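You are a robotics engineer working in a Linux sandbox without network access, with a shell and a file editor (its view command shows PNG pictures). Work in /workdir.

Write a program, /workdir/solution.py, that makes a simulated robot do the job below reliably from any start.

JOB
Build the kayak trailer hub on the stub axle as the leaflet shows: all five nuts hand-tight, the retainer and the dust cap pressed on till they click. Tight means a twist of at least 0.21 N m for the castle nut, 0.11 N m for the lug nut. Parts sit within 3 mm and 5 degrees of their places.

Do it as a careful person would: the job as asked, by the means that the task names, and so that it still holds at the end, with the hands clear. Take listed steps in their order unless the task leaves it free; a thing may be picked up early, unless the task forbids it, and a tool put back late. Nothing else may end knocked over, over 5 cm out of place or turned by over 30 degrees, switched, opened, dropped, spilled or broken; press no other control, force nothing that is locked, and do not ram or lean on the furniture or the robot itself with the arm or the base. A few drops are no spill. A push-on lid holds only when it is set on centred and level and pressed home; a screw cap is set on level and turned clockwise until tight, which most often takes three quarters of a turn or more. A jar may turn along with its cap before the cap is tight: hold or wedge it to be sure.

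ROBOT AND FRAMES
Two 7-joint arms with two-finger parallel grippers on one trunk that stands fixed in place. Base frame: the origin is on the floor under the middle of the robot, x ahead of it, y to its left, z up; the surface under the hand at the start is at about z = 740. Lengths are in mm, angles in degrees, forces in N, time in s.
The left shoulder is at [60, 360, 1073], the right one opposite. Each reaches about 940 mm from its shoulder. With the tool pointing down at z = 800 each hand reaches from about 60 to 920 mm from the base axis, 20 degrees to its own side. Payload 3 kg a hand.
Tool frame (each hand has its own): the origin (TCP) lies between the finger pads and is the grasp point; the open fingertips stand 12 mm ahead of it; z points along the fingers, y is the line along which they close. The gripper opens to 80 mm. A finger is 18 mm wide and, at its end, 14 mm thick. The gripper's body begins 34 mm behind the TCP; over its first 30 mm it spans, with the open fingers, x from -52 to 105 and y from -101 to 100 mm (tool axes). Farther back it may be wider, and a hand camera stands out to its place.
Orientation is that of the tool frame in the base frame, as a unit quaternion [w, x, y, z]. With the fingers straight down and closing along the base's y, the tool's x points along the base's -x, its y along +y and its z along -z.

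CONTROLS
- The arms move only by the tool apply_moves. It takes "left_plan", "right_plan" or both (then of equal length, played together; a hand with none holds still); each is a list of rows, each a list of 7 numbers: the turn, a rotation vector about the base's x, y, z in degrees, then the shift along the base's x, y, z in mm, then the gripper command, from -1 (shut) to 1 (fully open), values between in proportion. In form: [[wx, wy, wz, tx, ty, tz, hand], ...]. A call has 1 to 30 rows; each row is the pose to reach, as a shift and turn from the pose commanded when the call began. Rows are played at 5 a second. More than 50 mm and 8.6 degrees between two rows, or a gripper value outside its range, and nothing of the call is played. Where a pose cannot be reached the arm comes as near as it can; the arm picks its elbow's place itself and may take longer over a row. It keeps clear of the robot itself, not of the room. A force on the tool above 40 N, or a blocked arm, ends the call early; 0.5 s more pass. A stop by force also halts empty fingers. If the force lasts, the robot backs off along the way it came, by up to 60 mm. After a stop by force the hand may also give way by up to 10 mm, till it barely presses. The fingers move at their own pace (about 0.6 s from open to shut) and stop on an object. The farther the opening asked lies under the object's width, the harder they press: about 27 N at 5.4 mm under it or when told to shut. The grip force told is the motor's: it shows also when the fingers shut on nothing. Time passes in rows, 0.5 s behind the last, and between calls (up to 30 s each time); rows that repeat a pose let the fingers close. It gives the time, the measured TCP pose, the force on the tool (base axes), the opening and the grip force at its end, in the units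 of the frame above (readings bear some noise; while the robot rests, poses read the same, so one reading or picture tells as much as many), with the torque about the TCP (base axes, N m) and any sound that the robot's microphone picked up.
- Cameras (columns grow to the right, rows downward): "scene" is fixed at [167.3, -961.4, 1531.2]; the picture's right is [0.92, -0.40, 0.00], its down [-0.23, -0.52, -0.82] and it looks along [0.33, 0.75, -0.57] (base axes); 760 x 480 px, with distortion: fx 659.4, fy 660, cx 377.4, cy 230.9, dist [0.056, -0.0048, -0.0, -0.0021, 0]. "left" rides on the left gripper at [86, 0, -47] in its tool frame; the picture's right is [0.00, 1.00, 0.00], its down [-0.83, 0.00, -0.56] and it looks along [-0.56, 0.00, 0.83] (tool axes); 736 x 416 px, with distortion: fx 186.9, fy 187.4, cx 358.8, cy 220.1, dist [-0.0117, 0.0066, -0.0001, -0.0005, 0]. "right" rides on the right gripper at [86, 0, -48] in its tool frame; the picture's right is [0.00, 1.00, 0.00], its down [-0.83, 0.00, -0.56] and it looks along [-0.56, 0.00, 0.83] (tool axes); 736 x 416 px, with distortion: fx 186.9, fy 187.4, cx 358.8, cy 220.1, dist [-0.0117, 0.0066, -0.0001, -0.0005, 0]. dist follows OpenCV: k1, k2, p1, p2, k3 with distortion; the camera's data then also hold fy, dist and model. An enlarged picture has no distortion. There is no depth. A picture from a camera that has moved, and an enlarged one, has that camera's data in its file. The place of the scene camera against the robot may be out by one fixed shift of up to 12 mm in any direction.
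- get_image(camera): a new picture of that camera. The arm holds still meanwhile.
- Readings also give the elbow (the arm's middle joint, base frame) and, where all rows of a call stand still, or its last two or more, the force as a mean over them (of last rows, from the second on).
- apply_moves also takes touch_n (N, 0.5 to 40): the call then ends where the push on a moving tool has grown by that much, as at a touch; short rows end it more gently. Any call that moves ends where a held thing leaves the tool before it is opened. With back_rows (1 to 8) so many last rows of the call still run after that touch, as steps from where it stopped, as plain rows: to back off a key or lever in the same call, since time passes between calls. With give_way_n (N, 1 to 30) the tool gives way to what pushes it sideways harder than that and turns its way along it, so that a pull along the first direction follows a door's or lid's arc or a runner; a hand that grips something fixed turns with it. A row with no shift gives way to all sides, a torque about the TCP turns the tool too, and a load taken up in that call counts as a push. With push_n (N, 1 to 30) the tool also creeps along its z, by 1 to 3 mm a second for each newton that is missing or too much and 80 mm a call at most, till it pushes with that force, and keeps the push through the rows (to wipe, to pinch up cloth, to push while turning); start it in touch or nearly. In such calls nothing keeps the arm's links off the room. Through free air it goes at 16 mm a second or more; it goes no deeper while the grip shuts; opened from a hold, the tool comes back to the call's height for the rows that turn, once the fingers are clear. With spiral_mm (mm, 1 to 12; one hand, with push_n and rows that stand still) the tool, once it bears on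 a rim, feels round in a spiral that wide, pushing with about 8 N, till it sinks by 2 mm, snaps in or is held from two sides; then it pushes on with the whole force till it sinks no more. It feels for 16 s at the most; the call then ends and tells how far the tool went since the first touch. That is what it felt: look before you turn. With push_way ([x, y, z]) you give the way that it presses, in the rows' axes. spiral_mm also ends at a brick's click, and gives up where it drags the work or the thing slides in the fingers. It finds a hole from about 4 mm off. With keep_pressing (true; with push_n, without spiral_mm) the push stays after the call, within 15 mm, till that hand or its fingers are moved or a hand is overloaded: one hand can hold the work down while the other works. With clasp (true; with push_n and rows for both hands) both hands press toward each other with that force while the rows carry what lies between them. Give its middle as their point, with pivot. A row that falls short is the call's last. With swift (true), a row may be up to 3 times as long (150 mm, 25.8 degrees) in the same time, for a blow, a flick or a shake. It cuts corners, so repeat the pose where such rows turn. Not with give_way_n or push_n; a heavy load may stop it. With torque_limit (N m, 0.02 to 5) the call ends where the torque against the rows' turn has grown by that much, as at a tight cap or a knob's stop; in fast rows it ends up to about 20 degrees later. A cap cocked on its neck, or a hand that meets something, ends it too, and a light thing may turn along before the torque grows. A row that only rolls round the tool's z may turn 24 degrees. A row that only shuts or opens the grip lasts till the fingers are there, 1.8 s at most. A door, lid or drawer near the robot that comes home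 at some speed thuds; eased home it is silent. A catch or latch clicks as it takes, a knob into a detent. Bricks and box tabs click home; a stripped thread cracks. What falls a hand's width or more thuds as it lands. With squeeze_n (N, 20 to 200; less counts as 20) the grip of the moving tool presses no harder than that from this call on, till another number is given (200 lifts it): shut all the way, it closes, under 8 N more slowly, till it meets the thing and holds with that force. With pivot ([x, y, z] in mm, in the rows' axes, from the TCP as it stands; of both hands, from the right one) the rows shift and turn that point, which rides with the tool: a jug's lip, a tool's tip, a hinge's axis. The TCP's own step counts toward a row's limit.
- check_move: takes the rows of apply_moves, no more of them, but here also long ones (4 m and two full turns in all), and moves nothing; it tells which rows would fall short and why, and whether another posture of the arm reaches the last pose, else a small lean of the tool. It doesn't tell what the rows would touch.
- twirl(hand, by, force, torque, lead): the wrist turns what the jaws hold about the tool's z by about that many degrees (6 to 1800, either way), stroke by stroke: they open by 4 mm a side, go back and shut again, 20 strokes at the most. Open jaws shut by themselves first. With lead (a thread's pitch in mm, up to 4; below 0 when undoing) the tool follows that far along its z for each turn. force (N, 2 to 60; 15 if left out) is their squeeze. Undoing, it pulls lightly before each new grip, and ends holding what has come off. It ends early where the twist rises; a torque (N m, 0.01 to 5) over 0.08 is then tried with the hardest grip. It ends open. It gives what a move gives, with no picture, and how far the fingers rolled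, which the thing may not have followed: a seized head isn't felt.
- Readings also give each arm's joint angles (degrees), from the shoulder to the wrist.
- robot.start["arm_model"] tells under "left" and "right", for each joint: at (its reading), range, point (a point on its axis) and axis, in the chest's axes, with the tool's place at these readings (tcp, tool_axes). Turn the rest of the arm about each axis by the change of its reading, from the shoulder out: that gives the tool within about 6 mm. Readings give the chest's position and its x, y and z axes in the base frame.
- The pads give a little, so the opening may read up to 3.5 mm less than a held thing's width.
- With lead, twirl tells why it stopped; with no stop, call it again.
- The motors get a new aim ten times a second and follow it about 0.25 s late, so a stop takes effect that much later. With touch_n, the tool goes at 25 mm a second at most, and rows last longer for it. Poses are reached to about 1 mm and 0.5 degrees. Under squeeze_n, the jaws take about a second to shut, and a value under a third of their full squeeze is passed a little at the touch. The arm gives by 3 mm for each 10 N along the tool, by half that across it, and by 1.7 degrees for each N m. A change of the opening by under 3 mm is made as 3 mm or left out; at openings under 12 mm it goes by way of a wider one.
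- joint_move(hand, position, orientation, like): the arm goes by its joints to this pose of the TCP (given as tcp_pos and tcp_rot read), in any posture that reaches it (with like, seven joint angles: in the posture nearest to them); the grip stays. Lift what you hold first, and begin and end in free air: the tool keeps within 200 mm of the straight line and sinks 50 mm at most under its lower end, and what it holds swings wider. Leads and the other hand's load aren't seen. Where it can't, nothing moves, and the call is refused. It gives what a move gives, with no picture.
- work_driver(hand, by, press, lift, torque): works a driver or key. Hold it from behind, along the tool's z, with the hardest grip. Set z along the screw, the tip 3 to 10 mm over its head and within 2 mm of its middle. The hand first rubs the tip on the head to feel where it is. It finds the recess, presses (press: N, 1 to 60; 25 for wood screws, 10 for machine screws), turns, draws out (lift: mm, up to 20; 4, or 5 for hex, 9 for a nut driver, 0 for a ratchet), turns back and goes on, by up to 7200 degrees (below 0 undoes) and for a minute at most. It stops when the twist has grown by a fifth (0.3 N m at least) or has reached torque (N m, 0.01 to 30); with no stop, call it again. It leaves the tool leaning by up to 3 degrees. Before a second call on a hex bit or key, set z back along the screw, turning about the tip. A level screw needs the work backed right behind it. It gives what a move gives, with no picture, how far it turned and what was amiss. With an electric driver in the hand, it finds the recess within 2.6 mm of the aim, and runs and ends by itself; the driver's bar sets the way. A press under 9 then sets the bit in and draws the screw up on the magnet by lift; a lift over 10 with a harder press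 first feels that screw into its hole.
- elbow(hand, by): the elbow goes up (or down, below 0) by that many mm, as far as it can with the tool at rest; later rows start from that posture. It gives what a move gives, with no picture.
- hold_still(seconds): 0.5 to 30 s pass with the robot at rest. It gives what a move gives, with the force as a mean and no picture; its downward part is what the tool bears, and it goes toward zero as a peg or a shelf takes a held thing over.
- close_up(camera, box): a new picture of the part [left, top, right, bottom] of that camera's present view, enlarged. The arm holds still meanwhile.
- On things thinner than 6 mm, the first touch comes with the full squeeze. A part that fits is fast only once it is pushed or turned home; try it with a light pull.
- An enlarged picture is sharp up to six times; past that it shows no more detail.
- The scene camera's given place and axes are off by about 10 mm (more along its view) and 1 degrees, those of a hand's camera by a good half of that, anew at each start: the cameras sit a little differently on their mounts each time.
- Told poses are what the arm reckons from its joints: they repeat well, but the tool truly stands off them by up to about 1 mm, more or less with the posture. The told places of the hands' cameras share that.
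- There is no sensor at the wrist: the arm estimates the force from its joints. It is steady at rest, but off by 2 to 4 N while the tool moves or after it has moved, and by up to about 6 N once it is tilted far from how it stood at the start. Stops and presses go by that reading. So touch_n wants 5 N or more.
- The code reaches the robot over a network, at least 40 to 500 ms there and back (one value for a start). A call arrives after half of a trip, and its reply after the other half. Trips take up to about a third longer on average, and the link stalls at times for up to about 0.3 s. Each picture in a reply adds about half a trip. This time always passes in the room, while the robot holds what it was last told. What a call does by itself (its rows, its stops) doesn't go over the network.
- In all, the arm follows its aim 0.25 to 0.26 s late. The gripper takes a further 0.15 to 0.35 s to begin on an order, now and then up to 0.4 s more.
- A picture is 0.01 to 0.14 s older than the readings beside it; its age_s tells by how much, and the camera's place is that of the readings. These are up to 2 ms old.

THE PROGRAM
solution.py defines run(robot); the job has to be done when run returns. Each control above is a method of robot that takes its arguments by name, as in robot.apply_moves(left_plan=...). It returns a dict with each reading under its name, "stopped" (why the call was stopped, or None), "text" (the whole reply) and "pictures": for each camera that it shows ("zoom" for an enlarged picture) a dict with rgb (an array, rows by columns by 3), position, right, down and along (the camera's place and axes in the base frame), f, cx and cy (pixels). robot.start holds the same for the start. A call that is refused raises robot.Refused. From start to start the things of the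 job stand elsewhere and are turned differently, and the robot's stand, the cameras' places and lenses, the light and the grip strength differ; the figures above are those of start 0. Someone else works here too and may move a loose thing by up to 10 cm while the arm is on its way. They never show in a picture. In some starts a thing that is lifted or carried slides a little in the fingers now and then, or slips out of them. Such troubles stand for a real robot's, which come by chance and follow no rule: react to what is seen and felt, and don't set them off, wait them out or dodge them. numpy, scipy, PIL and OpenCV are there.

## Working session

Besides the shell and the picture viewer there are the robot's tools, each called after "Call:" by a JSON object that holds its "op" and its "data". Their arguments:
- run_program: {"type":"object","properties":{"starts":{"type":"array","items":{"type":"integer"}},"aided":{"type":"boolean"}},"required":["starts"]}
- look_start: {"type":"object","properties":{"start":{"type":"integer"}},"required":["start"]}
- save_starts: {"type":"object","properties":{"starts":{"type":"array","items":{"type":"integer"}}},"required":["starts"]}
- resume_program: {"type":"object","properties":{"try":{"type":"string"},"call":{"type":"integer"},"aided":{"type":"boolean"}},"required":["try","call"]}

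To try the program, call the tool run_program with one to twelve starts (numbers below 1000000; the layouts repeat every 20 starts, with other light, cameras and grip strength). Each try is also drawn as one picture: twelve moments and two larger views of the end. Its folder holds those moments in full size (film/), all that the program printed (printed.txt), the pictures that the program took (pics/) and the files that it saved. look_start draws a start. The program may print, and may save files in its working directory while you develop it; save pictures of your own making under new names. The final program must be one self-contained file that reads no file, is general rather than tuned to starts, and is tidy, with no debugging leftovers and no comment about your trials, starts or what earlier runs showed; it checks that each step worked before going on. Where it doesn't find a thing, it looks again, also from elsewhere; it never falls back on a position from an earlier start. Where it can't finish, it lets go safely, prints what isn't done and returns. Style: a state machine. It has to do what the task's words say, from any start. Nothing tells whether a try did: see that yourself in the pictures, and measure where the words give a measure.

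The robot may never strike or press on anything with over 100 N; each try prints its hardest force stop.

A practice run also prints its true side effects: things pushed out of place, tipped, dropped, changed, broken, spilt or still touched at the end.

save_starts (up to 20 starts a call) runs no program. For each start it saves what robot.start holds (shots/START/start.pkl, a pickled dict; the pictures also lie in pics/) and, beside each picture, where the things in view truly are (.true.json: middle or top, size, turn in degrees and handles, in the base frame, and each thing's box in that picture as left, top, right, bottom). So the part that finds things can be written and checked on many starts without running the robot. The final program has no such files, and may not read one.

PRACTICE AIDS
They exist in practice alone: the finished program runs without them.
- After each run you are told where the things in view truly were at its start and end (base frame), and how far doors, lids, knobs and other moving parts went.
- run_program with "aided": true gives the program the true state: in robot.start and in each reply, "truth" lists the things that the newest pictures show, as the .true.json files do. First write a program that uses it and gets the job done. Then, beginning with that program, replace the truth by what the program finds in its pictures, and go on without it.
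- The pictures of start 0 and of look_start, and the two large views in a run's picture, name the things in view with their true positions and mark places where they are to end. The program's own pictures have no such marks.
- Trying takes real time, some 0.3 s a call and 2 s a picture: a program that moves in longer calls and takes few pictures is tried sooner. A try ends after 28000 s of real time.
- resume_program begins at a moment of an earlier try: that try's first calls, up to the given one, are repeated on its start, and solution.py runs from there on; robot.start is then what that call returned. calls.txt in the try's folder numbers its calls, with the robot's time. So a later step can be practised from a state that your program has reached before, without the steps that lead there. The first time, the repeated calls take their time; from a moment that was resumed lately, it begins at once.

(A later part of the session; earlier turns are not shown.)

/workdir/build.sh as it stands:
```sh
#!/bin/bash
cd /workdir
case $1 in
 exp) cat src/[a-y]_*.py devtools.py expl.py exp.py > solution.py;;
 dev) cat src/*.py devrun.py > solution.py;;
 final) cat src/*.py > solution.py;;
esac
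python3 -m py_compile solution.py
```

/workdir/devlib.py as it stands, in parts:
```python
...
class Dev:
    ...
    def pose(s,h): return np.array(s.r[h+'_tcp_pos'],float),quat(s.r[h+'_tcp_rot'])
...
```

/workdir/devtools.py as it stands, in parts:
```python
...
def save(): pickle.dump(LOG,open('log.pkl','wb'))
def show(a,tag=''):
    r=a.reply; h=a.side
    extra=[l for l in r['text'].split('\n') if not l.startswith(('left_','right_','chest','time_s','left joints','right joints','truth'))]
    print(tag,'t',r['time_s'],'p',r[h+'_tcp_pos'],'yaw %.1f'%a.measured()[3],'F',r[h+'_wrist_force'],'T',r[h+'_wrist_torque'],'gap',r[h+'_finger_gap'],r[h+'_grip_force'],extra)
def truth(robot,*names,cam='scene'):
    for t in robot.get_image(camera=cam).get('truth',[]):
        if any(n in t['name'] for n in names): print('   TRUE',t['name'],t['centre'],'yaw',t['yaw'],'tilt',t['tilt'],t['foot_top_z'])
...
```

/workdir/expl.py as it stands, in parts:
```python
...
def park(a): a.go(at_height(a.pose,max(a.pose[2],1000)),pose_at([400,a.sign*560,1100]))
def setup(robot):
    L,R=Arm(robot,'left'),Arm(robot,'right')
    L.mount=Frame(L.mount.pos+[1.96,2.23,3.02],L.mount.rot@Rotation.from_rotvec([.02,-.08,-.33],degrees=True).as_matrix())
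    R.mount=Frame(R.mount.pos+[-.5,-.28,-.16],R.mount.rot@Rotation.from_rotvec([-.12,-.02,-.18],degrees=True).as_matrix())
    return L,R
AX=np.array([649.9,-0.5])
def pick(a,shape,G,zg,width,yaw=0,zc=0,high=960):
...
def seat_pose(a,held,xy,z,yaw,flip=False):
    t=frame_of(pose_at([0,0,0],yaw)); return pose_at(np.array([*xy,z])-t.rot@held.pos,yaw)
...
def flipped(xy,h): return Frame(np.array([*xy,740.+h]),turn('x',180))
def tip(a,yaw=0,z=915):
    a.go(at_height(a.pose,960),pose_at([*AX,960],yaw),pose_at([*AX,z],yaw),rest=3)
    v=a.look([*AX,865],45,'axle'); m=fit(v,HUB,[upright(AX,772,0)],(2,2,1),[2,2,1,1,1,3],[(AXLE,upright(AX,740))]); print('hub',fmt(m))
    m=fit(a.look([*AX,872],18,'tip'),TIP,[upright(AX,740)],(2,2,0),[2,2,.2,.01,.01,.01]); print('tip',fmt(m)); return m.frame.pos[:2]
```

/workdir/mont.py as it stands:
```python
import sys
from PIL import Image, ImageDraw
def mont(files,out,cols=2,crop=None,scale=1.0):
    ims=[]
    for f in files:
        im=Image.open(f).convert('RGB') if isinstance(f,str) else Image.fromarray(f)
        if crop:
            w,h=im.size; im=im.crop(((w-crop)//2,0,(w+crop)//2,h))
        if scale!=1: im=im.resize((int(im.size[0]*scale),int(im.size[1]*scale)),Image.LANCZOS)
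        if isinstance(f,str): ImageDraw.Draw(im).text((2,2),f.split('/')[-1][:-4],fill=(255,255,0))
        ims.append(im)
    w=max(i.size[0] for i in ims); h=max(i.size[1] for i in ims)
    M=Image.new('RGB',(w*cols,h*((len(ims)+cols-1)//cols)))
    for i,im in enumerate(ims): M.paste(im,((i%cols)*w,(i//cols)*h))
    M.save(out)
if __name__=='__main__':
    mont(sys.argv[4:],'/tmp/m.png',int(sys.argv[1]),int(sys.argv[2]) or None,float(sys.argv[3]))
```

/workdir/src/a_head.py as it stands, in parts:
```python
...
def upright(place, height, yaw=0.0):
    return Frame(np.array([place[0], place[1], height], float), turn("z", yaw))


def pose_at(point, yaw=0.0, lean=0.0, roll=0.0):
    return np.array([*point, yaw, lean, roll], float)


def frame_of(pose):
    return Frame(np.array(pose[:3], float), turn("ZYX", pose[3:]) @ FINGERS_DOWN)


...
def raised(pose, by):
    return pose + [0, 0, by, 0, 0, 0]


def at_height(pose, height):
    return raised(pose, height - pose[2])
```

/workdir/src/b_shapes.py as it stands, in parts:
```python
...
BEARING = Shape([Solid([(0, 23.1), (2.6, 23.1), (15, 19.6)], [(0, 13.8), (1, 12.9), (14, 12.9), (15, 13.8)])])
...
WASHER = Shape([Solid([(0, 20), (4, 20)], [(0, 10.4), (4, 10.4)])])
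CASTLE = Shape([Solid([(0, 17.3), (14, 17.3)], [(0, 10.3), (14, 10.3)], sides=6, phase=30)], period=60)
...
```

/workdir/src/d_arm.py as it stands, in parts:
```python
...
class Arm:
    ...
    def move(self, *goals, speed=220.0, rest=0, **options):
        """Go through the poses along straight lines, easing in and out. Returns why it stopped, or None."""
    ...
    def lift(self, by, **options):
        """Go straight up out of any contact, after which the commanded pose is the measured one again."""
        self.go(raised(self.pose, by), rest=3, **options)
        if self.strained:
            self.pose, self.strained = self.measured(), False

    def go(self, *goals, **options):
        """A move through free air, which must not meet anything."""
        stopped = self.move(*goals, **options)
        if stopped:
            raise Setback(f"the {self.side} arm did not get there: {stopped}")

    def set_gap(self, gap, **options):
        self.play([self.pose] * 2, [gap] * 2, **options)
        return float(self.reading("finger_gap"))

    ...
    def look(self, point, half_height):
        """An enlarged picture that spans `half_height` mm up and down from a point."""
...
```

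```bash
cd /workdir; cat src/c_vision.py src/d_arm.py
```

```text
# ---------------------------------------------------------------- fitting shapes to pictures

@dataclass
class Match:
    frame: Frame
    score: float


class View:
    """An undistorted picture together with the place of the camera that took it."""

    def __init__(self, picture, camera):
        self.camera = camera
        self.f = picture["f"]
        self.centre = np.array([picture["cx"], picture["cy"]])
        self.rgb = np.asarray(picture["rgb"])
        self.size = np.array(self.rgb.shape[1::-1])
        self.image = cv2.GaussianBlur(np.sqrt((self.rgb + 4.0) / 259).astype(np.float32), (0, 0), 0.8)
        self.fields = {}

    def project(self, points):
        local = self.camera.inward(points)
        return self.f * local[..., :2] / np.maximum(local[..., 2:], 1.0) + self.centre

    def pixel_size(self, point):
        return max(self.camera.inward(point)[2], 20.0) / self.f

    def shows(self, pixels, margin=3):
        return np.all((pixels > margin) & (pixels < self.size - 1 - margin), axis=-1)

    def normals(self, points, directions):
        along = unit(self.project(points + 0.05 * directions) - self.project(points))
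        return along[..., ::-1] * [1, -1]

    @staticmethod
    def sample(image, pixels):
        return cv2.remap(image, pixels.astype(np.float32), None, cv2.INTER_LINEAR)

    def edge_field(self, blur):
        """Per pixel, the doubled angle of the edge normal as a vector that is 1 long at clear edges."""
        if blur not in self.fields:
            image = cv2.GaussianBlur(self.image, (0, 0), blur) if blur else self.image
            gx, gy = cv2.Sobel(image, -1, 1, 0) / 8, cv2.Sobel(image, -1, 0, 1) / 8
            xx, yy, xy = (gx * gx).sum(2), (gy * gy).sum(2), (gx * gy).sum(2)
            faint = max(3.0 * np.median(xx + yy), (0.02 / (1 + blur)) ** 2) * 2
            self.fields[blur] = np.dstack([xx - yy, 2 * xy]) / (xx + yy + faint)[..., None]
        return self.fields[blur]

    def agreement(self, points, directions, shifts, blur):
        """How well the picture's edges follow the model's, for each shift of the model."""
        nx, ny = self.normals(points, directions).T
        seen = self.sample(self.edge_field(blur), self.project(points + shifts[:, None]))
        return (seen[..., 0] * (nx * nx - ny * ny) + seen[..., 1] * 2 * nx * ny).mean(1)

    def nearest_edges(self, pixels, normals, reach):
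        """Offset along each normal to the strongest edge near by, and the trust in it."""
        offsets = np.arange(-reach - 1, reach + 1.01, 0.5)
        across = pixels[:, None] + normals[:, None] * offsets[:, None]
        along = normals[:, None, ::-1] * [1, -1]
        profile = sum(self.sample(self.image, across + k * along) for k in (-1.5, 0, 1.5)) / 3
        slope = np.linalg.norm(profile[:, 2:] - profile[:, :-2], axis=2)
        before, here, after = slope[:, :-2], slope[:, 1:-1], slope[:, 2:]
        offsets = offsets[2:-2]
        merit = np.sqrt(here) * (here >= before) * (here >= after) * np.exp(-0.5 * (offsets / reach) ** 2)
        best = np.arange(len(pixels)), merit.argmax(1)
        a, b, c = before[best], here[best], after[best]
        offset = offsets[best[1]] + 0.25 * np.clip((a - c) / np.minimum(a - 2 * b + c, -1e-9), -1, 1)
        return offset, (merit[best] > 0) * self.shows(pixels) * b ** 2 / (b ** 2 + 0.015 ** 2)


def align(views, outlines, start, slack, reaches):
    """Move a frame till its edges lie on those in the pictures. `slack` says how far it may be off:
    in mm along, and in degrees about, the base axes."""
    frame, drift = start, np.zeros(6)
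    stiffness = 1 / (np.maximum(slack, 1e-3) * np.repeat([1, np.pi / 180], 3)) ** 2
    for reach in reaches:
        rows, gaps, trusts = [], [], []
        for view, (local, directions) in zip(views, outlines):
            points = frame.outward(local)
            pixels, normals = view.project(points), view.normals(points, directions @ frame.rot.T)
            offset, trust = view.nearest_edges(pixels, normals, reach)
            push = np.stack([((view.project(points + 0.01 * e) - pixels) * normals).sum(1) / 0.01
                             for e in np.eye(3)], 1)
            rows.append(np.hstack([push, np.cross(points - frame.pos, push)]))
            gaps.append(offset)
            trusts.append(trust)
        rows, gaps, trusts = map(np.concatenate, (rows, gaps, trusts))
        step = np.zeros(6)
        for _ in range(4):
            misfit = (gaps - rows @ step) / (0.3 * reach)
            weighted = rows.T * 0.2 * trusts / (1 + misfit ** 2) ** 2
            step = np.linalg.solve(weighted @ rows + np.diag(stiffness), weighted @ gaps - stiffness * drift)
        drift += step
        frame = Frame(frame.pos + step[:3], Rotation.from_rotvec(step[3:]).as_matrix() @ frame.rot)
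    return Match(frame, float(np.mean(trusts * (np.abs(gaps - rows @ step) < 1.0))) if len(gaps) else 0.0)


def lattice(spans, step):
    axes = [np.arange(-round(span / step), round(span / step) + 1) * step for span in spans]
    return np.stack(np.meshgrid(*axes, indexing="ij"), -1).reshape(-1, 3)


def fit(view, shape, guesses, spans, slack, screens=(), tries=3):
    """The best placement of a shape within `spans` (mm along the base axes) of one of the guesses."""
    pixel = view.pixel_size(guesses[0].pos)
    step = max(1.5 * pixel, min(1.0, max(spans) / 6))
    blur = int(round(0.5 * step / pixel))
    shifts = lattice(spans, step)
    eye = view.camera.pos
    starts = []
    for guess in guesses:
        points, directions = shape.edges(guess, eye, max(2.0, shape.radius / 12), screens)
        if len(points) > 8:
            merit = view.agreement(guess.outward(points), directions @ guess.rot.T, shifts, blur)
            for _ in range(tries):
                best = merit.argmax()
                starts.append((merit[best], Frame(guess.pos + shifts[best], guess.rot)))
                merit[np.linalg.norm(shifts - shifts[best], axis=1) < 1.9 * step] = -1
    spacing = max(1.0, 2 * pixel, shape.radius / 30)
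    wide = max(2.0, 1.2 * step / pixel)
    matches = [Match(guesses[0], 0.0)]
    for _, start in sorted(starts, key=lambda s: -s[0])[:tries]:
        rough = align([view], [shape.edges(start, eye, spacing, screens)], start, slack, (wide, wide, 2.5))
        outline = shape.edges(rough.frame, eye, spacing, screens)
        matches.append(align([view], [outline], rough.frame, slack, (2.5, 2, 2)))
    return max(matches, key=lambda match: match.score)


# ---------------------------------------------------------------- one arm with its camera

class FingerEdges:
    """Straight edges of the fully open fingers in the tool frame: the hand camera's own yardstick."""
    radius = 40.0
    LINES = np.array([
        [(8.44, 14.42, 10.22), (8.59, 14.49, -5.62)], [(8.56, 9.48, 9.56), (8.68, 9.43, -5.40)],
        [(8.44, 14.42, 10.22), (8.44, 0.5, 10.22)], [(8.45, 15.87, -5.60), (10.07, 25.43, -22.43)],
        [(10.07, 25.43, -22.43), (10.18, 25.37, -29.09)], [(8.79, 8.05, -5.93), (-8.78, 7.98, -5.72)],
        [(-8.78, 7.98, -5.72), (-8.58, 0.27, -5.35)], [(-8.78, 7.98, -5.72), (-10.84, 16.39, -20.13)],
        [(10.48, 13.16, -22.59), (-11.53, 12.07, -23.15)], [(-11.53, 12.07, -23.15), (-10.15, 11.38, -29.77)]])

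    def __init__(self, gap):
        lines = self.LINES + [0, gap / 2, 0]
        self.lines = np.concatenate([lines, lines * [1, -1, 1]])

    def edges(self, *_):
        share = np.linspace(0.1, 0.9, 14)[:, None, None]
        starts, runs = self.lines[:, 0], self.lines[:, 1] - self.lines[:, 0]
        return (starts + share * runs).reshape(-1, 3), np.tile(unit(runs), (len(share), 1))


class Arm:
    def __init__(self, robot, side):
        self.robot, self.side = robot, side
        self.sign = 1 if side == "left" else -1
        self.shoulder = np.array([60.0, self.sign * 360.0, 1073.0])
        self.reply = robot.hold_still(seconds=0.5)
        self.pose = pose_at(self.reading("tcp_pos"))
        self.pose[3] = self.azimuth(self.pose) + self.sign * self.reading("joint angles")[6]
        self.pose = self.measured()
        self.strained = False
        self.gap = FULL_GAP if self.reading("grip_force") < 3 else 0.0
        self.lens = robot.get_image(camera=side)["pictures"][side]
        self.told_mount = Frame(np.array([86.0, 0.0, -47.0]), turn("YZ", [-34.15, 90]))
        self.mount = self.told_mount

    def reading(self, name):
        return np.array(self.reply[f"{self.side}_{name}"], float)

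    def azimuth(self, point):
        return bearing_of(np.subtract(point[:2], self.shoulder[:2]))

    def tool(self):
        w, x, y, z = self.reading("tcp_rot")
        return Frame(self.reading("tcp_pos"), Rotation.from_quat([x, y, z, w]).as_matrix())

    def measured(self):
        return pose_of(self.tool(), self.pose[3])

    def rows(self, poses, gaps):
        start = frame_of(self.pose)
        return [[*map(float, Rotation.from_matrix(frame_of(pose).rot @ start.rot.T).as_rotvec(degrees=True)),
                 *map(float, pose[:3] - start.pos), float(2 * gap / FULL_GAP - 1)]
                for pose, gap in zip(poses, gaps)]

    def play(self, poses, gaps=None, **options):
        """One call of apply_moves. Returns why it stopped, or None."""
        gaps = [self.gap] * len(poses) if gaps is None else gaps
        self.reply = self.robot.apply_moves(**{f"{self.side}_plan": self.rows(poses, gaps)}, **options)
        self.pose, self.gap = poses[-1].copy(), gaps[-1]
        if self.reply["stopped"] or "push_n" in options or "give_way_n" in options:
            self.pose, self.strained = self.measured(), True
        return self.reply["stopped"]

    def move(self, *goals, speed=220.0, rest=0, **options):
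        """Go through the poses along straight lines, easing in and out. Returns why it stopped, or None."""
        path, here = [], self.pose
        for goal in goals:
            span = max(np.linalg.norm((goal - here)[:3]) * 5 / speed, np.linalg.norm((goal - here)[3:]) / 7.5)
            count = int(np.ceil(span + 0.01))
            pace = np.array([0.5, *[1.0] * (count - 1), 0.5] if span > 1 else [1.0])
            path += [here + share * (goal - here) for share in np.cumsum(pace) / pace.sum()]
            here = goal
        path += [here] * rest
        for first in range(0, len(path), 22):
            stopped = self.play(path[first:first + 22], **options)
            if stopped:
                return stopped
            if np.linalg.norm(self.reading("tcp_pos") - self.pose[:3]) > (15 if self.strained else 6):
                self.pose, self.strained = self.measured(), True
                return "fell short"
        return None

    def lift(self, by, **options):
        """Go straight up out of any contact, after which the commanded pose is the measured one again."""
        self.go(raised(self.pose, by), rest=3, **options)
        if self.strained:
            self.pose, self.strained = self.measured(), False

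    def go(self, *goals, **options):
        """A move through free air, which must not meet anything."""
        stopped = self.move(*goals, **options)
        if stopped:
            raise Setback(f"the {self.side} arm did not get there: {stopped}")

    def set_gap(self, gap, **options):
        self.play([self.pose] * 2, [gap] * 2, **options)
        return float(self.reading("finger_gap"))

    def settle(self):
        self.reply = self.robot.hold_still(seconds=0.5)

    def look(self, point, half_height):
        """An enlarged picture that spans `half_height` mm up and down from a point."""
        tool = self.tool()
        local = (tool @ self.mount).inward(np.asarray(point, float))
        size = np.array(self.lens["rgb"].shape[1::-1], float)
        scale = self.lens["f"] / max(local[2], 20.0)
        half = size / size[1] * np.clip(scale * half_height, size[1] / 12, size[1] / 2.2)
        middle = np.clip(scale * local[:2] + [self.lens["cx"], self.lens["cy"]], half, size - 1 - half)
        box = [float(v) for v in (*(middle - half), *(middle + half))]
        picture = self.robot.close_up(camera=self.side, box=box)["pictures"]["zoom"]
        axes = Rotation.from_matrix(np.array([picture[k] for k in ("right", "down", "along")]).T).as_matrix()
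        tool.rot = axes @ self.told_mount.rot.T
        view = View(picture, tool @ self.mount)
        view.tool = tool
        return view

    def calibrate(self):
        """Find how the camera really sits on the hand, from pictures of the open fingers."""
        self.mount = self.told_mount
        fingers = FingerEdges(float(self.reading("finger_gap")))
        views = [self.look(self.tool().outward(np.array([0.0, y, -11.0])), half)
                 for y, half in ((0, 47), (-50, 27), (50, 27))]
        for view in views:
            view.camera = self.told_mount
        slack = [6, 6, 6, 1.2, 1.2, 1.2]
        rough = fit(views[0], fingers, [Frame(np.zeros(3))], (12, 12, 12), slack, tries=6)
        fine = align(views[1:], [fingers.edges()] * 2, rough.frame, slack, (4, 3, 2, 2))
        self.mount = fine.frame.inverse() @ self.told_mount
        return fine.score
```

```bash
cd /workdir; cat devtools.py expl.py exp.py tlib.py shw.py
```

```text
import pickle, time
LOG=[]
_look=Arm.look
def look(self,point,half,tag=''):
    v=_look(self,point,half)
    v.entry=dict(tag=tag,side=self.side,rgb=v.rgb,f=v.f,cx=v.centre[0],cy=v.centre[1],campos=v.camera.pos,camrot=v.camera.rot,toolpos=v.tool.pos,toolrot=v.tool.rot,gap=float(self.reading('finger_gap')),t=self.reply['time_s'])
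    LOG.append(v.entry); return v
Arm.look=look
def save(): pickle.dump(LOG,open('log.pkl','wb'))
def show(a,tag=''):
    r=a.reply; h=a.side
    extra=[l for l in r['text'].split('\n') if not l.startswith(('left_','right_','chest','time_s','left joints','right joints','truth'))]
    print(tag,'t',r['time_s'],'p',r[h+'_tcp_pos'],'yaw %.1f'%a.measured()[3],'F',r[h+'_wrist_force'],'T',r[h+'_wrist_torque'],'gap',r[h+'_finger_gap'],r[h+'_grip_force'],extra)
def truth(robot,*names,cam='scene'):
    for t in robot.get_image(camera=cam).get('truth',[]):
        if any(n in t['name'] for n in names): print('   TRUE',t['name'],t['centre'],'yaw',t['yaw'],'tilt',t['tilt'],t['foot_top_z'])
def fmt(m): return f"{m.frame.pos.round(2)} tilt {m.frame.tilt:.1f} yaw {m.frame.yaw:.1f} score {m.score:.2f}"

FLAT=[5,5,.3,.1,.1,10]
def park(a): a.go(at_height(a.pose,max(a.pose[2],1000)),pose_at([400,a.sign*560,1100]))
def setup(robot):
    L,R=Arm(robot,'left'),Arm(robot,'right')
    L.mount=Frame(L.mount.pos+[1.96,2.23,3.02],L.mount.rot@Rotation.from_rotvec([.02,-.08,-.33],degrees=True).as_matrix())
    R.mount=Frame(R.mount.pos+[-.5,-.28,-.16],R.mount.rot@Rotation.from_rotvec([-.12,-.02,-.18],degrees=True).as_matrix())
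    return L,R
AX=np.array([649.9,-0.5])
def pick(a,shape,G,zg,width,yaw=0,zc=0,high=960):
    c=G[0].outward(np.array([0,0,shape.height/2]))
    a.go(at_height(a.pose,high),pose_at([c[0],c[1],high],yaw)); a.set_gap(min(80,width+18))
    a.go(pose_at([c[0],c[1],zg+55],yaw),rest=3)
    m=fit(a.look(c,shape.radius*1.5+5,'close'),shape,G,(6,6,0),FLAT); print('close',fmt(m))
    c=m.frame.outward(np.array([0,0,shape.height/2]))
    if shape.period==60: yaw=yaw+wrap(m.frame.yaw+90-yaw,60)
    a.go(pose_at([c[0],c[1],zg+12],yaw),speed=120); print(a.move(pose_at([c[0],c[1],zg],yaw),touch_n=8,rest=2)); show(a,'down')
    t=a.tool(); a.set_gap(0); show(a,'shut')
    held=t.inverse()@m.frame
    a.go(raised(a.pose,40),speed=80,rest=3); show(a,'lifted')
    return inhand(a,shape,held)
def inhand(a,shape,held):
    t=a.tool(); g=t@held
    v=a.look(g.outward(np.array([0,0,shape.height*(.5 if shape is not HUB else .85)])),shape.radius*1.3+4,'inhand')
    m=fit(v,shape,[v.tool@held],(2,2,2),[2,2,2,3,3,3],[(Fingers(float(a.reading('finger_gap'))),v.tool)])
    h=v.tool.inverse()@m.frame
    print('inhand',h.pos.round(2),'axis',np.degrees(h.axis[:2]).round(1),'score %.2f'%m.score,'expected',held.pos.round(2))
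    return h
def seat_pose(a,held,xy,z,yaw,flip=False):
    t=frame_of(pose_at([0,0,0],yaw)); return pose_at(np.array([*xy,z])-t.rot@held.pos,yaw)
def side_look(a,z,half=45,tag='side',lean=-25,yaw=0):
    P=np.array([*AX,z]); t=frame_of(pose_at([0,0,0],yaw,lean))@a.mount
    a.go(at_height(a.pose,max(a.pose[2],950))); a.go(pose_at(P-t.axis*230-t.pos,yaw,lean),rest=3); v=a.look(P,half,tag); a.go(raised(a.pose,60)); return v
TIP=Shape([Solid([(120,10),(135.5,10),(138,8)],soft=(120,))])
def flipped(xy,h): return Frame(np.array([*xy,740.+h]),turn('x',180))
def tip(a,yaw=0,z=915):
    a.go(at_height(a.pose,960),pose_at([*AX,960],yaw),pose_at([*AX,z],yaw),rest=3)
    v=a.look([*AX,865],45,'axle'); m=fit(v,HUB,[upright(AX,772,0)],(2,2,1),[2,2,1,1,1,3],[(AXLE,upright(AX,740))]); print('hub',fmt(m))
    m=fit(a.look([*AX,872],18,'tip'),TIP,[upright(AX,740)],(2,2,0),[2,2,.2,.01,.01,.01]); print('tip',fmt(m)); return m.frame.pos[:2]
def run(robot):
    L,R=setup(robot); park(L); a=R; a.set_gap(40)
    for yaw,offs in ((0,(0,45,-45,88,-88)),(180,(0,25,50)),(90,(0,))):
        for off in offs:
            out=[]
            for z in (838,818,788):
                x0={0:560,180:505,90:505}[yaw]
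                a.go(at_height(a.pose,max(a.pose[2],z)),pose_at([470,off,max(a.pose[2],z)],yaw),pose_at([x0,off,z],yaw))
                s=a.move(pose_at([632,off,z],yaw),touch_n=5,speed=100)
                out.append((z-878,round(650-10-a.reading('tcp_pos')[0],1) if s else None))
                a.move(a.pose-[25,0,0,0,0,0],rest=3); a.pose=a.measured()
            print(yaw,off,out)
        a.go(pose_at([470,0,950],yaw))
    for lean,yaw in ((0,0),(30,0),(40,0),(50,0),(60,0),(70,0),(-25,0),(-35,0),(-45,0)):
        x=440 if lean>0 else 480
        a.go(pose_at([x,-480,900],yaw,a.pose[4]),pose_at([x,-480,900],yaw,lean),pose_at([x,-480,800],yaw,lean))
        s=a.move(pose_at([x,-480,745],yaw,lean),touch_n=5,speed=100); print('lean',lean,a.measured().round(1),bool(s)); a.lift(40)
import pickle, numpy as np, cv2, glob, json
src=''.join(open(f).read() for f in sorted(glob.glob('/workdir/src/[a-y]_*.py')))
exec(compile(src,'core','exec'))
from mont import mont
def overlay(v,shape,frame,screens=(),im=None,text=''):
    im=(255*(v.rgb/255.)**.7).astype(np.uint8).copy() if im is None else im
    P,D=shape.edges(frame,v.camera.pos,1.5,screens)
    for u in v.project(frame.outward(P)): cv2.circle(im,(int(round(u[0])),int(round(u[1]))),1,(0,255,0),-1) if v.pixel_size(frame.pos)<.4 else cv2.circle(im,(int(round(u[0])),int(round(u[1]))),0,(0,255,0),-1)
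    if text: cv2.putText(im,text,(150,14),0,.5,(255,255,0))
    return im
import sys,glob,pickle
from mont import mont
d=sorted(glob.glob('/workdir/runs/*'))[-1] if sys.argv[1]=='last' else glob.glob(f'/workdir/runs/{sys.argv[1]}*')[0]
L=pickle.load(open(d+'/log.pkl','rb')); sel=sys.argv[2].split(',')
ims=[e['rgb'][::-1,::-1][:,130:-130] for i,e in enumerate(L) if e['tag'] in sel or str(i) in sel]
print(len(ims)); mont(ims,'/tmp/m.png',int(sys.argv[3]) if len(sys.argv)>3 else 3,None,float(sys.argv[4]) if len(sys.argv)>4 else 1)
```

View /workdir/start0/pics/000_scene.png

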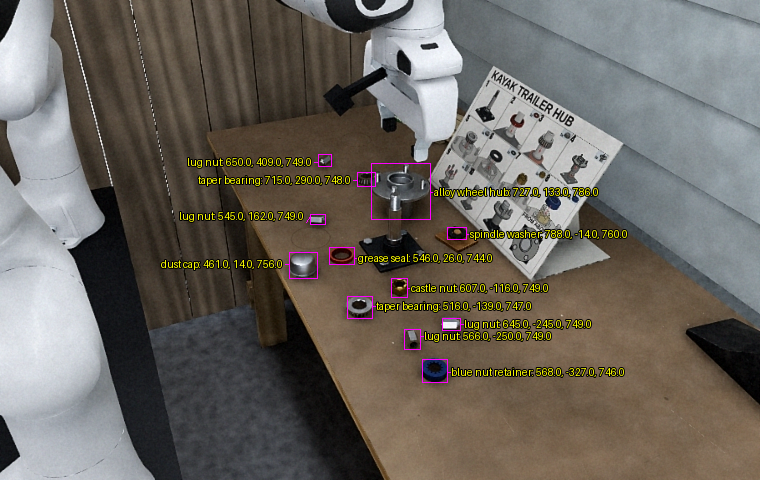

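```bash
cd /workdir; ls runs; ls runs/007*; tail -5 runs/007*/calls.txt; nproc; free -g; cat mont.py
```

```text
002_start0
003_start0
004_start0
005_start0
006_start0
007_start0
008_start0
009_start0
calls.txt
film
film.png
log.pkl
pics
printed.txt
solution.py
88 118.1 s apply_moves
89 118.1 s close_up
90 118.3 s get_image
91 120.5 s apply_moves
92 121.9 s apply_moves
2
               total        used        free      shared  buff/cache   available
Mem:               3           0           3           0           0           3
Swap:              0           0           0
import sys
from PIL import Image, ImageDraw
def mont(files,out,cols=2,crop=None,scale=1.0):
    ims=[]
    for f in files:
        im=Image.open(f).convert('RGB') if isinstance(f,str) else Image.fromarray(f)
        if crop:
            w,h=im.size; im=im.crop(((w-crop)//2,0,(w+crop)//2,h))
        if scale!=1: im=im.resize((int(im.size[0]*scale),int(im.size[1]*scale)),Image.LANCZOS)
        if isinstance(f,str): ImageDraw.Draw(im).text((2,2),f.split('/')[-1][:-4],fill=(255,255,0))
        ims.append(im)
    w=max(i.size[0] for i in ims); h=max(i.size[1] for i in ims)
    M=Image.new('RGB',(w*cols,h*((len(ims)+cols-1)//cols)))
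    for i,im in enumerate(ims): M.paste(im,((i%cols)*w,(i//cols)*h))
    M.save(out)
if __name__=='__main__':
    mont(sys.argv[4:],'/tmp/m.png',int(sys.argv[1]),int(sys.argv[2]) or None,float(sys.argv[3]))
```

```bash
cd /workdir; cat > exp.py <<'EOF'
def run(robot):
    L,R=setup(robot)
    L.set_gap(80); L.lift(60); park(L)
    a=R
    truth(robot,'hub','bearing','seal')
    xy=tip(a,yaw=-50)
    h=pick(a,BEARING,[flipped([516,-139],15)],760,46,yaw=-50)
    # origin of flipped bearing is its top
    p=seat_pose(a,h,xy,878+15+4,-50)
    a.go(at_height(a.pose,950),at_height(p,950),p,rest=3); show(a,'above')
    print(a.move(at_height(p,862),touch_n=7,rest=2)); show(a,'lowered')
    a.set_gap(56); a.lift(50); truth(robot,'bearing',cam='right')
    a.look([*AX,860],45,'ob')
    h=pick(a,WASHER,[upright([788.4,-14.5],757.5)],764,40,yaw=0)
    p=seat_pose(a,h,xy,878+4,0)
    a.go(at_height(a.pose,950),at_height(p,950),p,rest=3); show(a,'above')
    print(a.move(at_height(p,872),touch_n=7,rest=2)); show(a,'lowered')
    a.set_gap(50); a.lift(50); truth(robot,'washer',cam='right')
    a.look([*AX,860],45,'wa')
    h=pick(a,CASTLE,[upright([607,-116],740,y) for y in (0,15,30,45)],757.5,30,yaw=10)
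    yaw=a.pose[3]
    p=seat_pose(a,h,xy,878+4,yaw)
    a.go(at_height(a.pose,950),at_height(p,950),p,rest=3); show(a,'above')
    a.look([*AX,880],30,'ca')
    print(a.move(raised(p,-25),touch_n=6,rest=2)); show(a,'lowered')
    a.look([*AX,880],30,'ca'); truth(robot,'castle',cam='right')
    save()
EOF
./build.sh exp
```

```text
(no output)
```

Call:
{"op": "resume_program", "data": {"try": "007_start0", "call": 90, "aided": true}}

```text
start 0: the program crashed; ended at 125 s after 6 calls; force stops 0; side effects: none; picture: runs/010_start0/film.png
truly, at the start (base frame, mm): grease seal middle [546.0, 26.0, 744.0], turned 7.0 degrees; taper bearing middle [715.0, 290.0, 748.0], turned 172.0 degrees; taper bearing middle [516.0, -139.0, 747.0], turned -81.0 degrees; alloy wheel hub middle [727.0, 133.0, 786.0], turned -176.0 degrees; spindle washer middle [788.0, -14.0, 760.0], turned -75.0 degrees; castle nut middle [607.0, -116.0, 749.0], turned 156.0 degrees; blue nut retainer middle [568.0, -327.0, 746.0], turned -53.0 degrees; lug nut middle [545.0, 162.0, 749.0], turned -27.0 degrees; lug nut middle [650.0, 409.0, 749.0], turned -144.0 degrees; lug nut middle [566.0, -250.0, 749.0], turned 76.0 degrees; lug nut middle [645.0, -245.0, 749.0], turned -25.0 degrees; dust cap middle [461.0, 14.0, 756.0], turned 127.0 degrees
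truly, at the end (base frame, mm): taper bearing middle [516.0, -139.0, 747.0], turned -81.0 degrees; alloy wheel hub middle [651.0, 1.0, 818.0], turned 180.0 degrees; spindle washer middle [788.0, -14.0, 760.0], turned -75.0 degrees; castle nut middle [607.0, -116.0, 749.0], turned 156.0 degrees; blue nut retainer middle [568.0, -327.0, 746.0], turned -53.0 degrees; lug nut middle [545.0, 162.0, 749.0], turned -27.0 degrees; lug nut middle [650.0, 409.0, 749.0], turned -144.0 degrees; lug nut middle [566.0, -250.0, 749.0], turned 76.0 degrees; lug nut middle [645.0, -245.0, 749.0], turned -25.0 degrees; dust cap middle [461.0, 14.0, 756.0], turned 127.0 degrees; washer stand middle [788.0, -14.0, 752.0], turned -75.0 degrees; leaflet middle [946.0, 18.0, 873.0], turned -90.0 degrees
Traceback (most recent call last):
  File "solution.py", line 549, in run
    L.set_gap(80); L.lift(60); park(L)
                   ~~~~~~^^^^
  File "solution.py", line 443, in lift
    self.go(raised(self.pose, by), rest=3, **options)
    ~~~~~~~^^^^^^^^^^^^^^^^^^^^^^^^^^^^^^^^^^^^^^^^^^
  File "solution.py", line 451, in go
    raise Setback(f"the {self.side} arm did not get there: {stopped}")
<run_path>.Setback: the left arm did not get there: fell short
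```

```bash
cd /workdir; cat runs/007*/calls.txt | sed -n 60,100p; cat runs/007*/printed.txt | cut -c1-300; sed -n '/^def run/,$p' runs/007*/solution.py; cat runs/010*/calls.txt | tail -8
```

```text
60 81.6 s apply_moves
61 81.6 s close_up
62 82.5 s apply_moves
63 85.1 s apply_moves
64 85.2 s close_up
65 86.6 s apply_moves
66 87.9 s apply_moves
67 88.7 s apply_moves
68 90.8 s apply_moves
69 90.9 s close_up
70 92.1 s apply_moves
71 92.2 s get_image
72 94.4 s apply_moves
73 95.8 s apply_moves
74 97.5 s apply_moves
75 97.6 s close_up
76 98.8 s apply_moves
77 100.3 s apply_moves
78 102.5 s apply_moves
79 104.5 s apply_moves
80 104.5 s close_up
81 107.8 s apply_moves
82 107.9 s close_up
83 108.8 s apply_moves
84 114.2 s apply_moves
85 115.2 s hold_still
86 115.3 s close_up
87 115.5 s get_image
88 118.1 s apply_moves
89 118.1 s close_up
90 118.3 s get_image
91 120.5 s apply_moves
92 121.9 s apply_moves
close [774.75 342.99 740.06] tilt 0.1 yaw 0.0 score 0.84
None
down t 73.3 p [774.9, 343.6, 753.1] yaw -0.5 F [-0.7, -1.2, -0.6] T [-0.04, -0.05, 0.25] gap 63.5 0.0 []
shut t 75.3 p [774.9, 343.7, 753.1] yaw -0.0 F [-0.9, -0.9, -0.4] T [-0.03, -0.16, 0.17] gap 44.8 27.3 []
lifted t 77.3 p [775.1, 343.4, 793.0] yaw 0.0 F [-0.2, -0.9, -0.5] T [0.07, -0.1, -0.21] gap 44.8 27.3 []
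inhand [ 0.08  0.04 12.73] axis [ 0.1 -0.2] score 0.79 expected [ 0.12 -0.61 13.04]
inhand [-0.02  0.04 12.77] axis [ 0.1 -0.2] score 0.74 expected [ 0.08  0.04 12.73]
over t 85.1 p [650.0, 0.1, 852.9] yaw -0.5 F [-0.2, -1.2, -0.8] T [-0.09, -0.06, -0.01] gap 44.8 26.5 []
released t 86.6 p [650.1, 0.1, 853.0] yaw -0.5 F [0.0, -1.2, -0.1] T [-0.08, -0.05, 0.0] gap 60.0 0.1 []
up t 87.9 p [649.6, 0.0, 950.6] yaw -0.3 F [-1.0, -0.3, -1.2] T [-0.08, -0.17, 0.0] gap 60.0 0.1 []
   TRUE grease seal [650.0, 0.0, 777.0] yaw 0.0 tilt 3 [772.0, 783.0]
   TRUE taper bearing [650.0, 0.0, 789.0] yaw 174.0 tilt 3 [780.0, 797.0]
   TRUE taper bearing [516.0, -139.0, 747.0] yaw -81.0 tilt 180 [740.0, 755.0]
close [726.91 132.83 739.64] tilt 0.0 yaw 4.5 score 0.84
None
down t 100.3 p [726.9, 133.3, 824.4] yaw 4.4 F [0.0, -0.4, 0.1] T [-0.07, -0.06, 0.17] gap 76.0 0.0 []
shut t 102.5 p [726.9, 133.2, 824.4] yaw 4.4 F [-0.5, -0.5, 0.8] T [0.17, -0.15, 0.14] gap 58.1 27.2 []
lifted t 104.5 p [726.9, 133.3, 864.3] yaw 4.4 F [-0.6, -0.5, -7.3] T [-0.01, -0.15, -0.14] gap 58.1 26.7 []
inhand [-0.58 -0.5  84.51] axis [0.4 0.3] score 0.78 expected [-0.46 -1.   84.75]
inhand [-0.6  -0.53 84.54] axis [0.4 0.3] score 0.80 expected [-0.58 -0.5  84.51]
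above t 107.8 p [650.0, 0.0, 979.0] yaw -0.3 F [-0.2, 0.1, -7.7] T [-0.02, -0.04, 0.06] gap 58.1 26.9 []
touch t 114.2 p [650.2, 0.2, 856.3] yaw -0.3 F [0.0, -0.9, -5.8] T [-0.05, -0.28, 0.18] gap 58.1 26.7 ["stopped in row 4 (left hand): the force on the tool changed by as much as was asked; the commanded pose now lies on the row's line, as far along as the tool got"]
 t 115.2 p [650.1, 0.2, 856.3] yaw -0.3 F [-0.6, -0.6, -6.2] T [-0.03, -0.22, 0.17] gap 58.1 27.0 []
inhand [-0.74 -0.48 84.5 ] axis [0.5 0.3] score 0.76 expected [-0.6  -0.53 84.54]
   TRUE grease seal [650.0, 0.0, 776.0] yaw 0.0 tilt 1 [772.0, 781.0]
   TRUE taper bearing [650.0, 0.0, 788.0] yaw 174.0 tilt 1 [780.0, 796.0]
   TRUE taper bearing [516.0, -139.0, 747.0] yaw -81.0 tilt 180 [740.0, 755.0]
   TRUE alloy wheel hub [650.0, 0.0, 818.0] yaw 180.0 tilt 0 [771.0, 865.0]
pushed t 118.1 p [651.3, 0.3, 855.8] yaw -0.3 F [-3.9, 1.9, 14.0] T [0.04, -0.13, 0.0] gap 58.1 27.4 []
inhand [ 1.23 -0.27 84.45] axis [-0.9  0.1] score 0.76 expected [-0.74 -0.48 84.5 ]
   TRUE grease seal [650.0, 0.0, 776.0] yaw 0.0 tilt 0 [772.0, 780.0]
   TRUE taper bearing [650.0, 0.0, 788.0] yaw 174.0 tilt 0 [780.0, 795.0]
   TRUE taper bearing [516.0, -139.0, 747.0] yaw -81.0 tilt 180 [740.0, 755.0]
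   TRUE alloy wheel hub [651.0, 0.0, 818.0] yaw 180.0 tilt 1 [770.0, 865.0]
Traceback (most recent call last):
  File "solution.py", line 547, in run
    a.set_gap(76); a.go(at_height(a.pose,950)); side_look(a,820,70); truth(robot,'seal','bear','hub',cam='left')
                   ~~~~^^^^^^^^^^^^^^^^^^^^^^^
  File "solution.py", line 443, in go
    raise Setback(f"the {self.side} arm did not get there: {stopped}")
<run_path>.Setback: the left arm did not get there: fell short
def run(robot):
    try:
        L,R=setup(robot); a=L; a.set_gap(80)
        a.go(at_height(a.pose,960))
        AX[:]=[650.3,-0.2]
        for shape,xy,w,rel in ((BEARING,[775,343],46,853),):
            h=pick(a,shape,[upright(xy,740)],753,w)
            a.go(at_height(a.pose,930),seat_pose(a,h,AX,905,0),rest=3); h=inhand(a,shape,h)
            a.go(seat_pose(a,h,AX,882,0)); a.move(at_height(a.pose,rel),touch_n=6,rest=2); show(a,'over'); a.look([*AX,rel],40,'over')
            a.set_gap(w+14); show(a,'released'); a.go(at_height(a.pose,950)); show(a,'up'); side_look(a,785); truth(robot,'seal','bear',cam='left')
        h=pick(a,HUB,[upright([727,133],740,4.5)],740+71+13.5,58,yaw=4.5)
        a.go(at_height(a.pose,1000),seat_pose(a,h,AX,895,0),rest=3); h=inhand(a,HUB,h); show(a,'above')
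        a.go(seat_pose(a,h,AX,882,0)); a.move(seat_pose(a,h,AX,765,0),touch_n=7); show(a,'touch'); a.settle(); show(a); h=inhand(a,HUB,h); truth(robot,'seal','bear','hub',cam='left')
        a.play([a.pose]*10,push_n=20); show(a,'pushed'); h=inhand(a,HUB,h); truth(robot,'seal','bear','hub',cam='left')
        a.set_gap(76); a.go(at_height(a.pose,950)); side_look(a,820,70); truth(robot,'seal','bear','hub',cam='left')
        park(a)
    finally: save()
89 118.1 s close_up
90 118.3 s get_image
91 119.4 s hold_still
92 119.4 s get_image
93 120.5 s hold_still
94 120.6 s get_image
95 122.8 s apply_moves
96 124.5 s apply_moves
```

```bash
cd /workdir; sed -i 's/    L.set_gap(80); L.lift(60); park(L)/    L.strained=True; L.set_gap(80); L.lift(60); park(L)/' exp.py
python3 - <<'EOF'
s=open('/workdir/exp.py').read()
s=s.replace("def run(robot):","def run(robot):\n    try: body(robot)\n    finally: save()\ndef body(robot):").replace("    save()\n","")
open('/workdir/exp.py','w').write(s)
EOF
cat exp.py | head -8; ./build.sh exp
```

```text
def run(robot):
    try: body(robot)
    finally: save()
def body(robot):
    L,R=setup(robot)
    L.strained=True; L.set_gap(80); L.lift(60); park(L)
    a=R
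    truth(robot,'hub','bearing','seal')
```

Call:
{"op": "resume_program", "data": {"try": "007_start0", "call": 90, "aided": true}}

```text
start 0: the program crashed; ended at 161 s after 28 calls; force stops 0; side effects: none; picture: runs/011_start0/film.png
truly, at the start (base frame, mm): grease seal middle [546.0, 26.0, 744.0], turned 7.0 degrees; taper bearing middle [715.0, 290.0, 748.0], turned 172.0 degrees; taper bearing middle [516.0, -139.0, 747.0], turned -81.0 degrees; alloy wheel hub middle [727.0, 133.0, 786.0], turned -176.0 degrees; spindle washer middle [788.0, -14.0, 760.0], turned -75.0 degrees; castle nut middle [607.0, -116.0, 749.0], turned 156.0 degrees; blue nut retainer middle [568.0, -327.0, 746.0], turned -53.0 degrees; lug nut middle [545.0, 162.0, 749.0], turned -27.0 degrees; lug nut middle [650.0, 409.0, 749.0], turned -144.0 degrees; lug nut middle [566.0, -250.0, 749.0], turned 76.0 degrees; lug nut middle [645.0, -245.0, 749.0], turned -25.0 degrees; dust cap middle [461.0, 14.0, 756.0], turned 127.0 degrees
truly, at the end (base frame, mm): taper bearing middle [651.0, 0.0, 848.0], turned -86.0 degrees; alloy wheel hub middle [650.0, 0.0, 817.0], turned -180.0 degrees; spindle washer middle [788.0, -14.0, 760.0], turned -75.0 degrees; castle nut middle [607.0, -116.0, 749.0], turned 156.0 degrees; blue nut retainer middle [568.0, -327.0, 746.0], turned -53.0 degrees; lug nut middle [545.0, 162.0, 749.0], turned -27.0 degrees; lug nut middle [566.0, -250.0, 749.0], turned 76.0 degrees; lug nut middle [645.0, -245.0, 749.0], turned -25.0 degrees; dust cap middle [461.0, 14.0, 756.0], turned 127.0 degrees; leaflet middle [946.0, 18.0, 873.0], turned -90.0 degrees; washer stand middle [788.0, -14.0, 752.0], turned -75.0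 degrees
   TRUE taper bearing [516.0, -139.0, 747.0] yaw -81.0 tilt 180 [740.0, 755.0]
   TRUE alloy wheel hub [651.0, 1.0, 818.0] yaw 180.0 tilt 1 [770.0, 865.0]
hub [ 6.4987e+02 -9.0000e-02  7.7102e+02] tilt 0.7 yaw -0.1 score 0.60
tip [ 6.5003e+02 -6.0000e-01  7.4007e+02] tilt 0.0 yaw 0.0 score 0.68
close [ 515.41 -139.12  755.39] tilt 180.0 yaw 0.1 score 0.78
None
down t 144.8 p [515.7, -138.9, 759.6] yaw -50.1 F [-0.3, 0.3, -0.8] T [0.0, 0.18, -0.07] gap 63.8 0.0 []
shut t 146.6 p [515.7, -138.9, 759.7] yaw -50.1 F [-0.2, 0.4, -0.9] T [0.01, 0.19, -0.08] gap 45.2 27.7 []
lifted t 148.6 p [515.5, -139.2, 799.7] yaw -50.1 F [-0.5, 0.4, -1.1] T [0.0, 0.18, -0.15] gap 45.2 26.9 []
inhand [-0.35 -0.01  4.4 ] axis [0.1 0.2] score 0.75 expected [ 0.03 -0.36  4.21]
above t 152.7 p [650.3, -0.1, 901.2] yaw -50.1 F [0.2, 0.7, -0.4] T [-0.18, 0.16, 0.04] gap 45.2 26.8 []
stopped in row 1 (right hand): the force on the tool changed by as much as was asked; the commanded pose now lies on the row's line, as far along as the tool got
lowered t 154.9 p [650.3, -0.6, 870.1] yaw -50.1 F [0.2, -0.3, 0.1] T [-0.11, 0.22, 0.04] gap 45.2 26.2 ["stopped in row 1 (right hand): the force on the tool changed by as much as was asked; the commanded pose now lies on the row's line, as far along as the tool got"]
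   TRUE taper bearing [651.0, 0.0, 848.0] yaw -86.0 tilt 173 [837.0, 859.0]
Traceback (most recent call last):
  File "solution.py", line 548, in run
    try: body(robot)
         ~~~~^^^^^^^
  File "solution.py", line 563, in body
    h=pick(a,WASHER,[upright([788.4,-14.5],757.5)],764,40,yaw=0)
  File "solution.py", line 519, in pick
    a.go(at_height(a.pose,high),pose_at([c[0],c[1],high],yaw)); a.set_gap(min(80,width+18))
    ~~~~^^^^^^^^^^^^^^^^^^^^^^^^^^^^^^^^^^^^^^^^^^^^^^^^^^^^^^
  File "solution.py", line 451, in go
    raise Setback(f"the {self.side} arm did not get there: {stopped}")
<run_path>.Setback: the right arm did not get there: fell short
```

```bash
cd /workdir; python3 shw.py last axle,inhand,ob 3 1; cat runs/011*/calls.txt | tail -30
```

```text
3
89 118.1 s close_up
90 118.3 s get_image
91 119.4 s hold_still
92 119.4 s get_image
93 120.5 s hold_still
94 120.6 s get_image
95 122.8 s apply_moves
96 124.5 s apply_moves
97 129.1 s apply_moves
98 129.1 s get_image
99 134.1 s apply_moves
100 135.5 s apply_moves
101 135.5 s close_up
102 135.8 s close_up
103 138.4 s apply_moves
104 139.7 s apply_moves
105 141.9 s apply_moves
106 142.1 s close_up
107 143.3 s apply_moves
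108 144.8 s apply_moves
109 146.6 s apply_moves
110 148.6 s apply_moves
111 148.6 s close_up
112 152.7 s apply_moves
113 154.9 s apply_moves
114 156.3 s apply_moves
115 158.0 s apply_moves
116 158.1 s get_image
117 158.1 s close_up
118 160.7 s apply_moves
```

View /tmp/m.png

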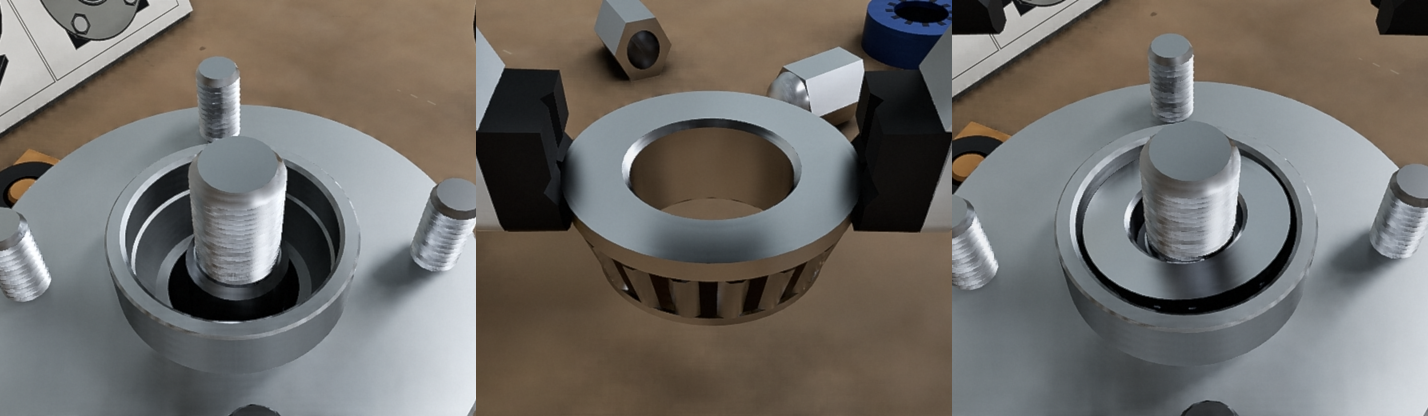

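```bash
cd /workdir; python3 - <<'EOF'
s=open('/workdir/expl.py').read()
s=s.replace("def pick(a,shape,G,zg,width,yaw=0,zc=0,high=960):","def pick(a,shape,G,zg,width,yaw=0,lean=0,high=960):")
s=s.replace("pose_at([c[0],c[1],high],yaw))","pose_at([c[0],c[1],high],yaw,lean))").replace("pose_at([c[0],c[1],zg+55],yaw)","pose_at([c[0],c[1],zg+55],yaw,lean)")
s=s.replace("pose_at([c[0],c[1],zg+12],yaw)","pose_at([c[0],c[1],zg+12],yaw,lean)").replace("pose_at([c[0],c[1],zg],yaw)","pose_at([c[0],c[1],zg],yaw,lean)")
s=s.replace("""def seat_pose(a,held,xy,z,yaw,flip=False):
    t=frame_of(pose_at([0,0,0],yaw)); return pose_at(np.array([*xy,z])-t.rot@held.pos,yaw)""","""def seat_pose(a,held,xy,z,yaw,lean=0):
    t=frame_of(pose_at([0,0,0],yaw,lean)); return pose_at(np.array([*xy,z])-t.rot@held.pos,yaw,lean)""")
open('/workdir/expl.py','w').write(s)
s=open('/workdir/devtools.py').read()
s=s.replace("print(tag,'t',r['time_s']","extra=[l[:230] for l in extra]\n    print(tag,'t',r['time_s']")
open('/workdir/devtools.py','w').write(s)
EOF
cat > exp.py <<'EOF'
def run(robot):
    try: body(robot)
    finally: save()
def body(robot):
    L,R=setup(robot)
    a=R; xy=np.array([650.0,-0.4])
    truth(robot,'bearing',cam='right')
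    h=pick(a,WASHER,[upright([788.4,-14.5],757.5)],764,40,yaw=10,lean=-8)
    p=seat_pose(a,h,xy,878+4,10,-8)
    a.go(at_height(a.pose,950),at_height(p,950),p,rest=3); show(a,'above')
    print(a.move(at_height(p,873),touch_n=7,rest=2)); show(a,'lowered')
    a.set_gap(50); a.lift(50); truth(robot,'washer','bearing',cam='right')
    a.look([*AX,860],45,'wa')
    h=pick(a,CASTLE,[upright([607,-116],740,y) for y in (0,15,30,45)],757.5,30,yaw=10)
    yaw=a.pose[3]
    p=seat_pose(a,h,xy,878+4,yaw)
    a.go(at_height(a.pose,950),at_height(p,950),p,rest=3); show(a,'above')
    a.look([*AX,880],30,'ca')
    print(a.move(raised(p,-25),touch_n=6,rest=2)); show(a,'lowered')
    a.look([*AX,880],30,'ca'); truth(robot,'castle','washer','bearing',cam='right')
EOF
./build.sh exp
```

```text
(no output)
```

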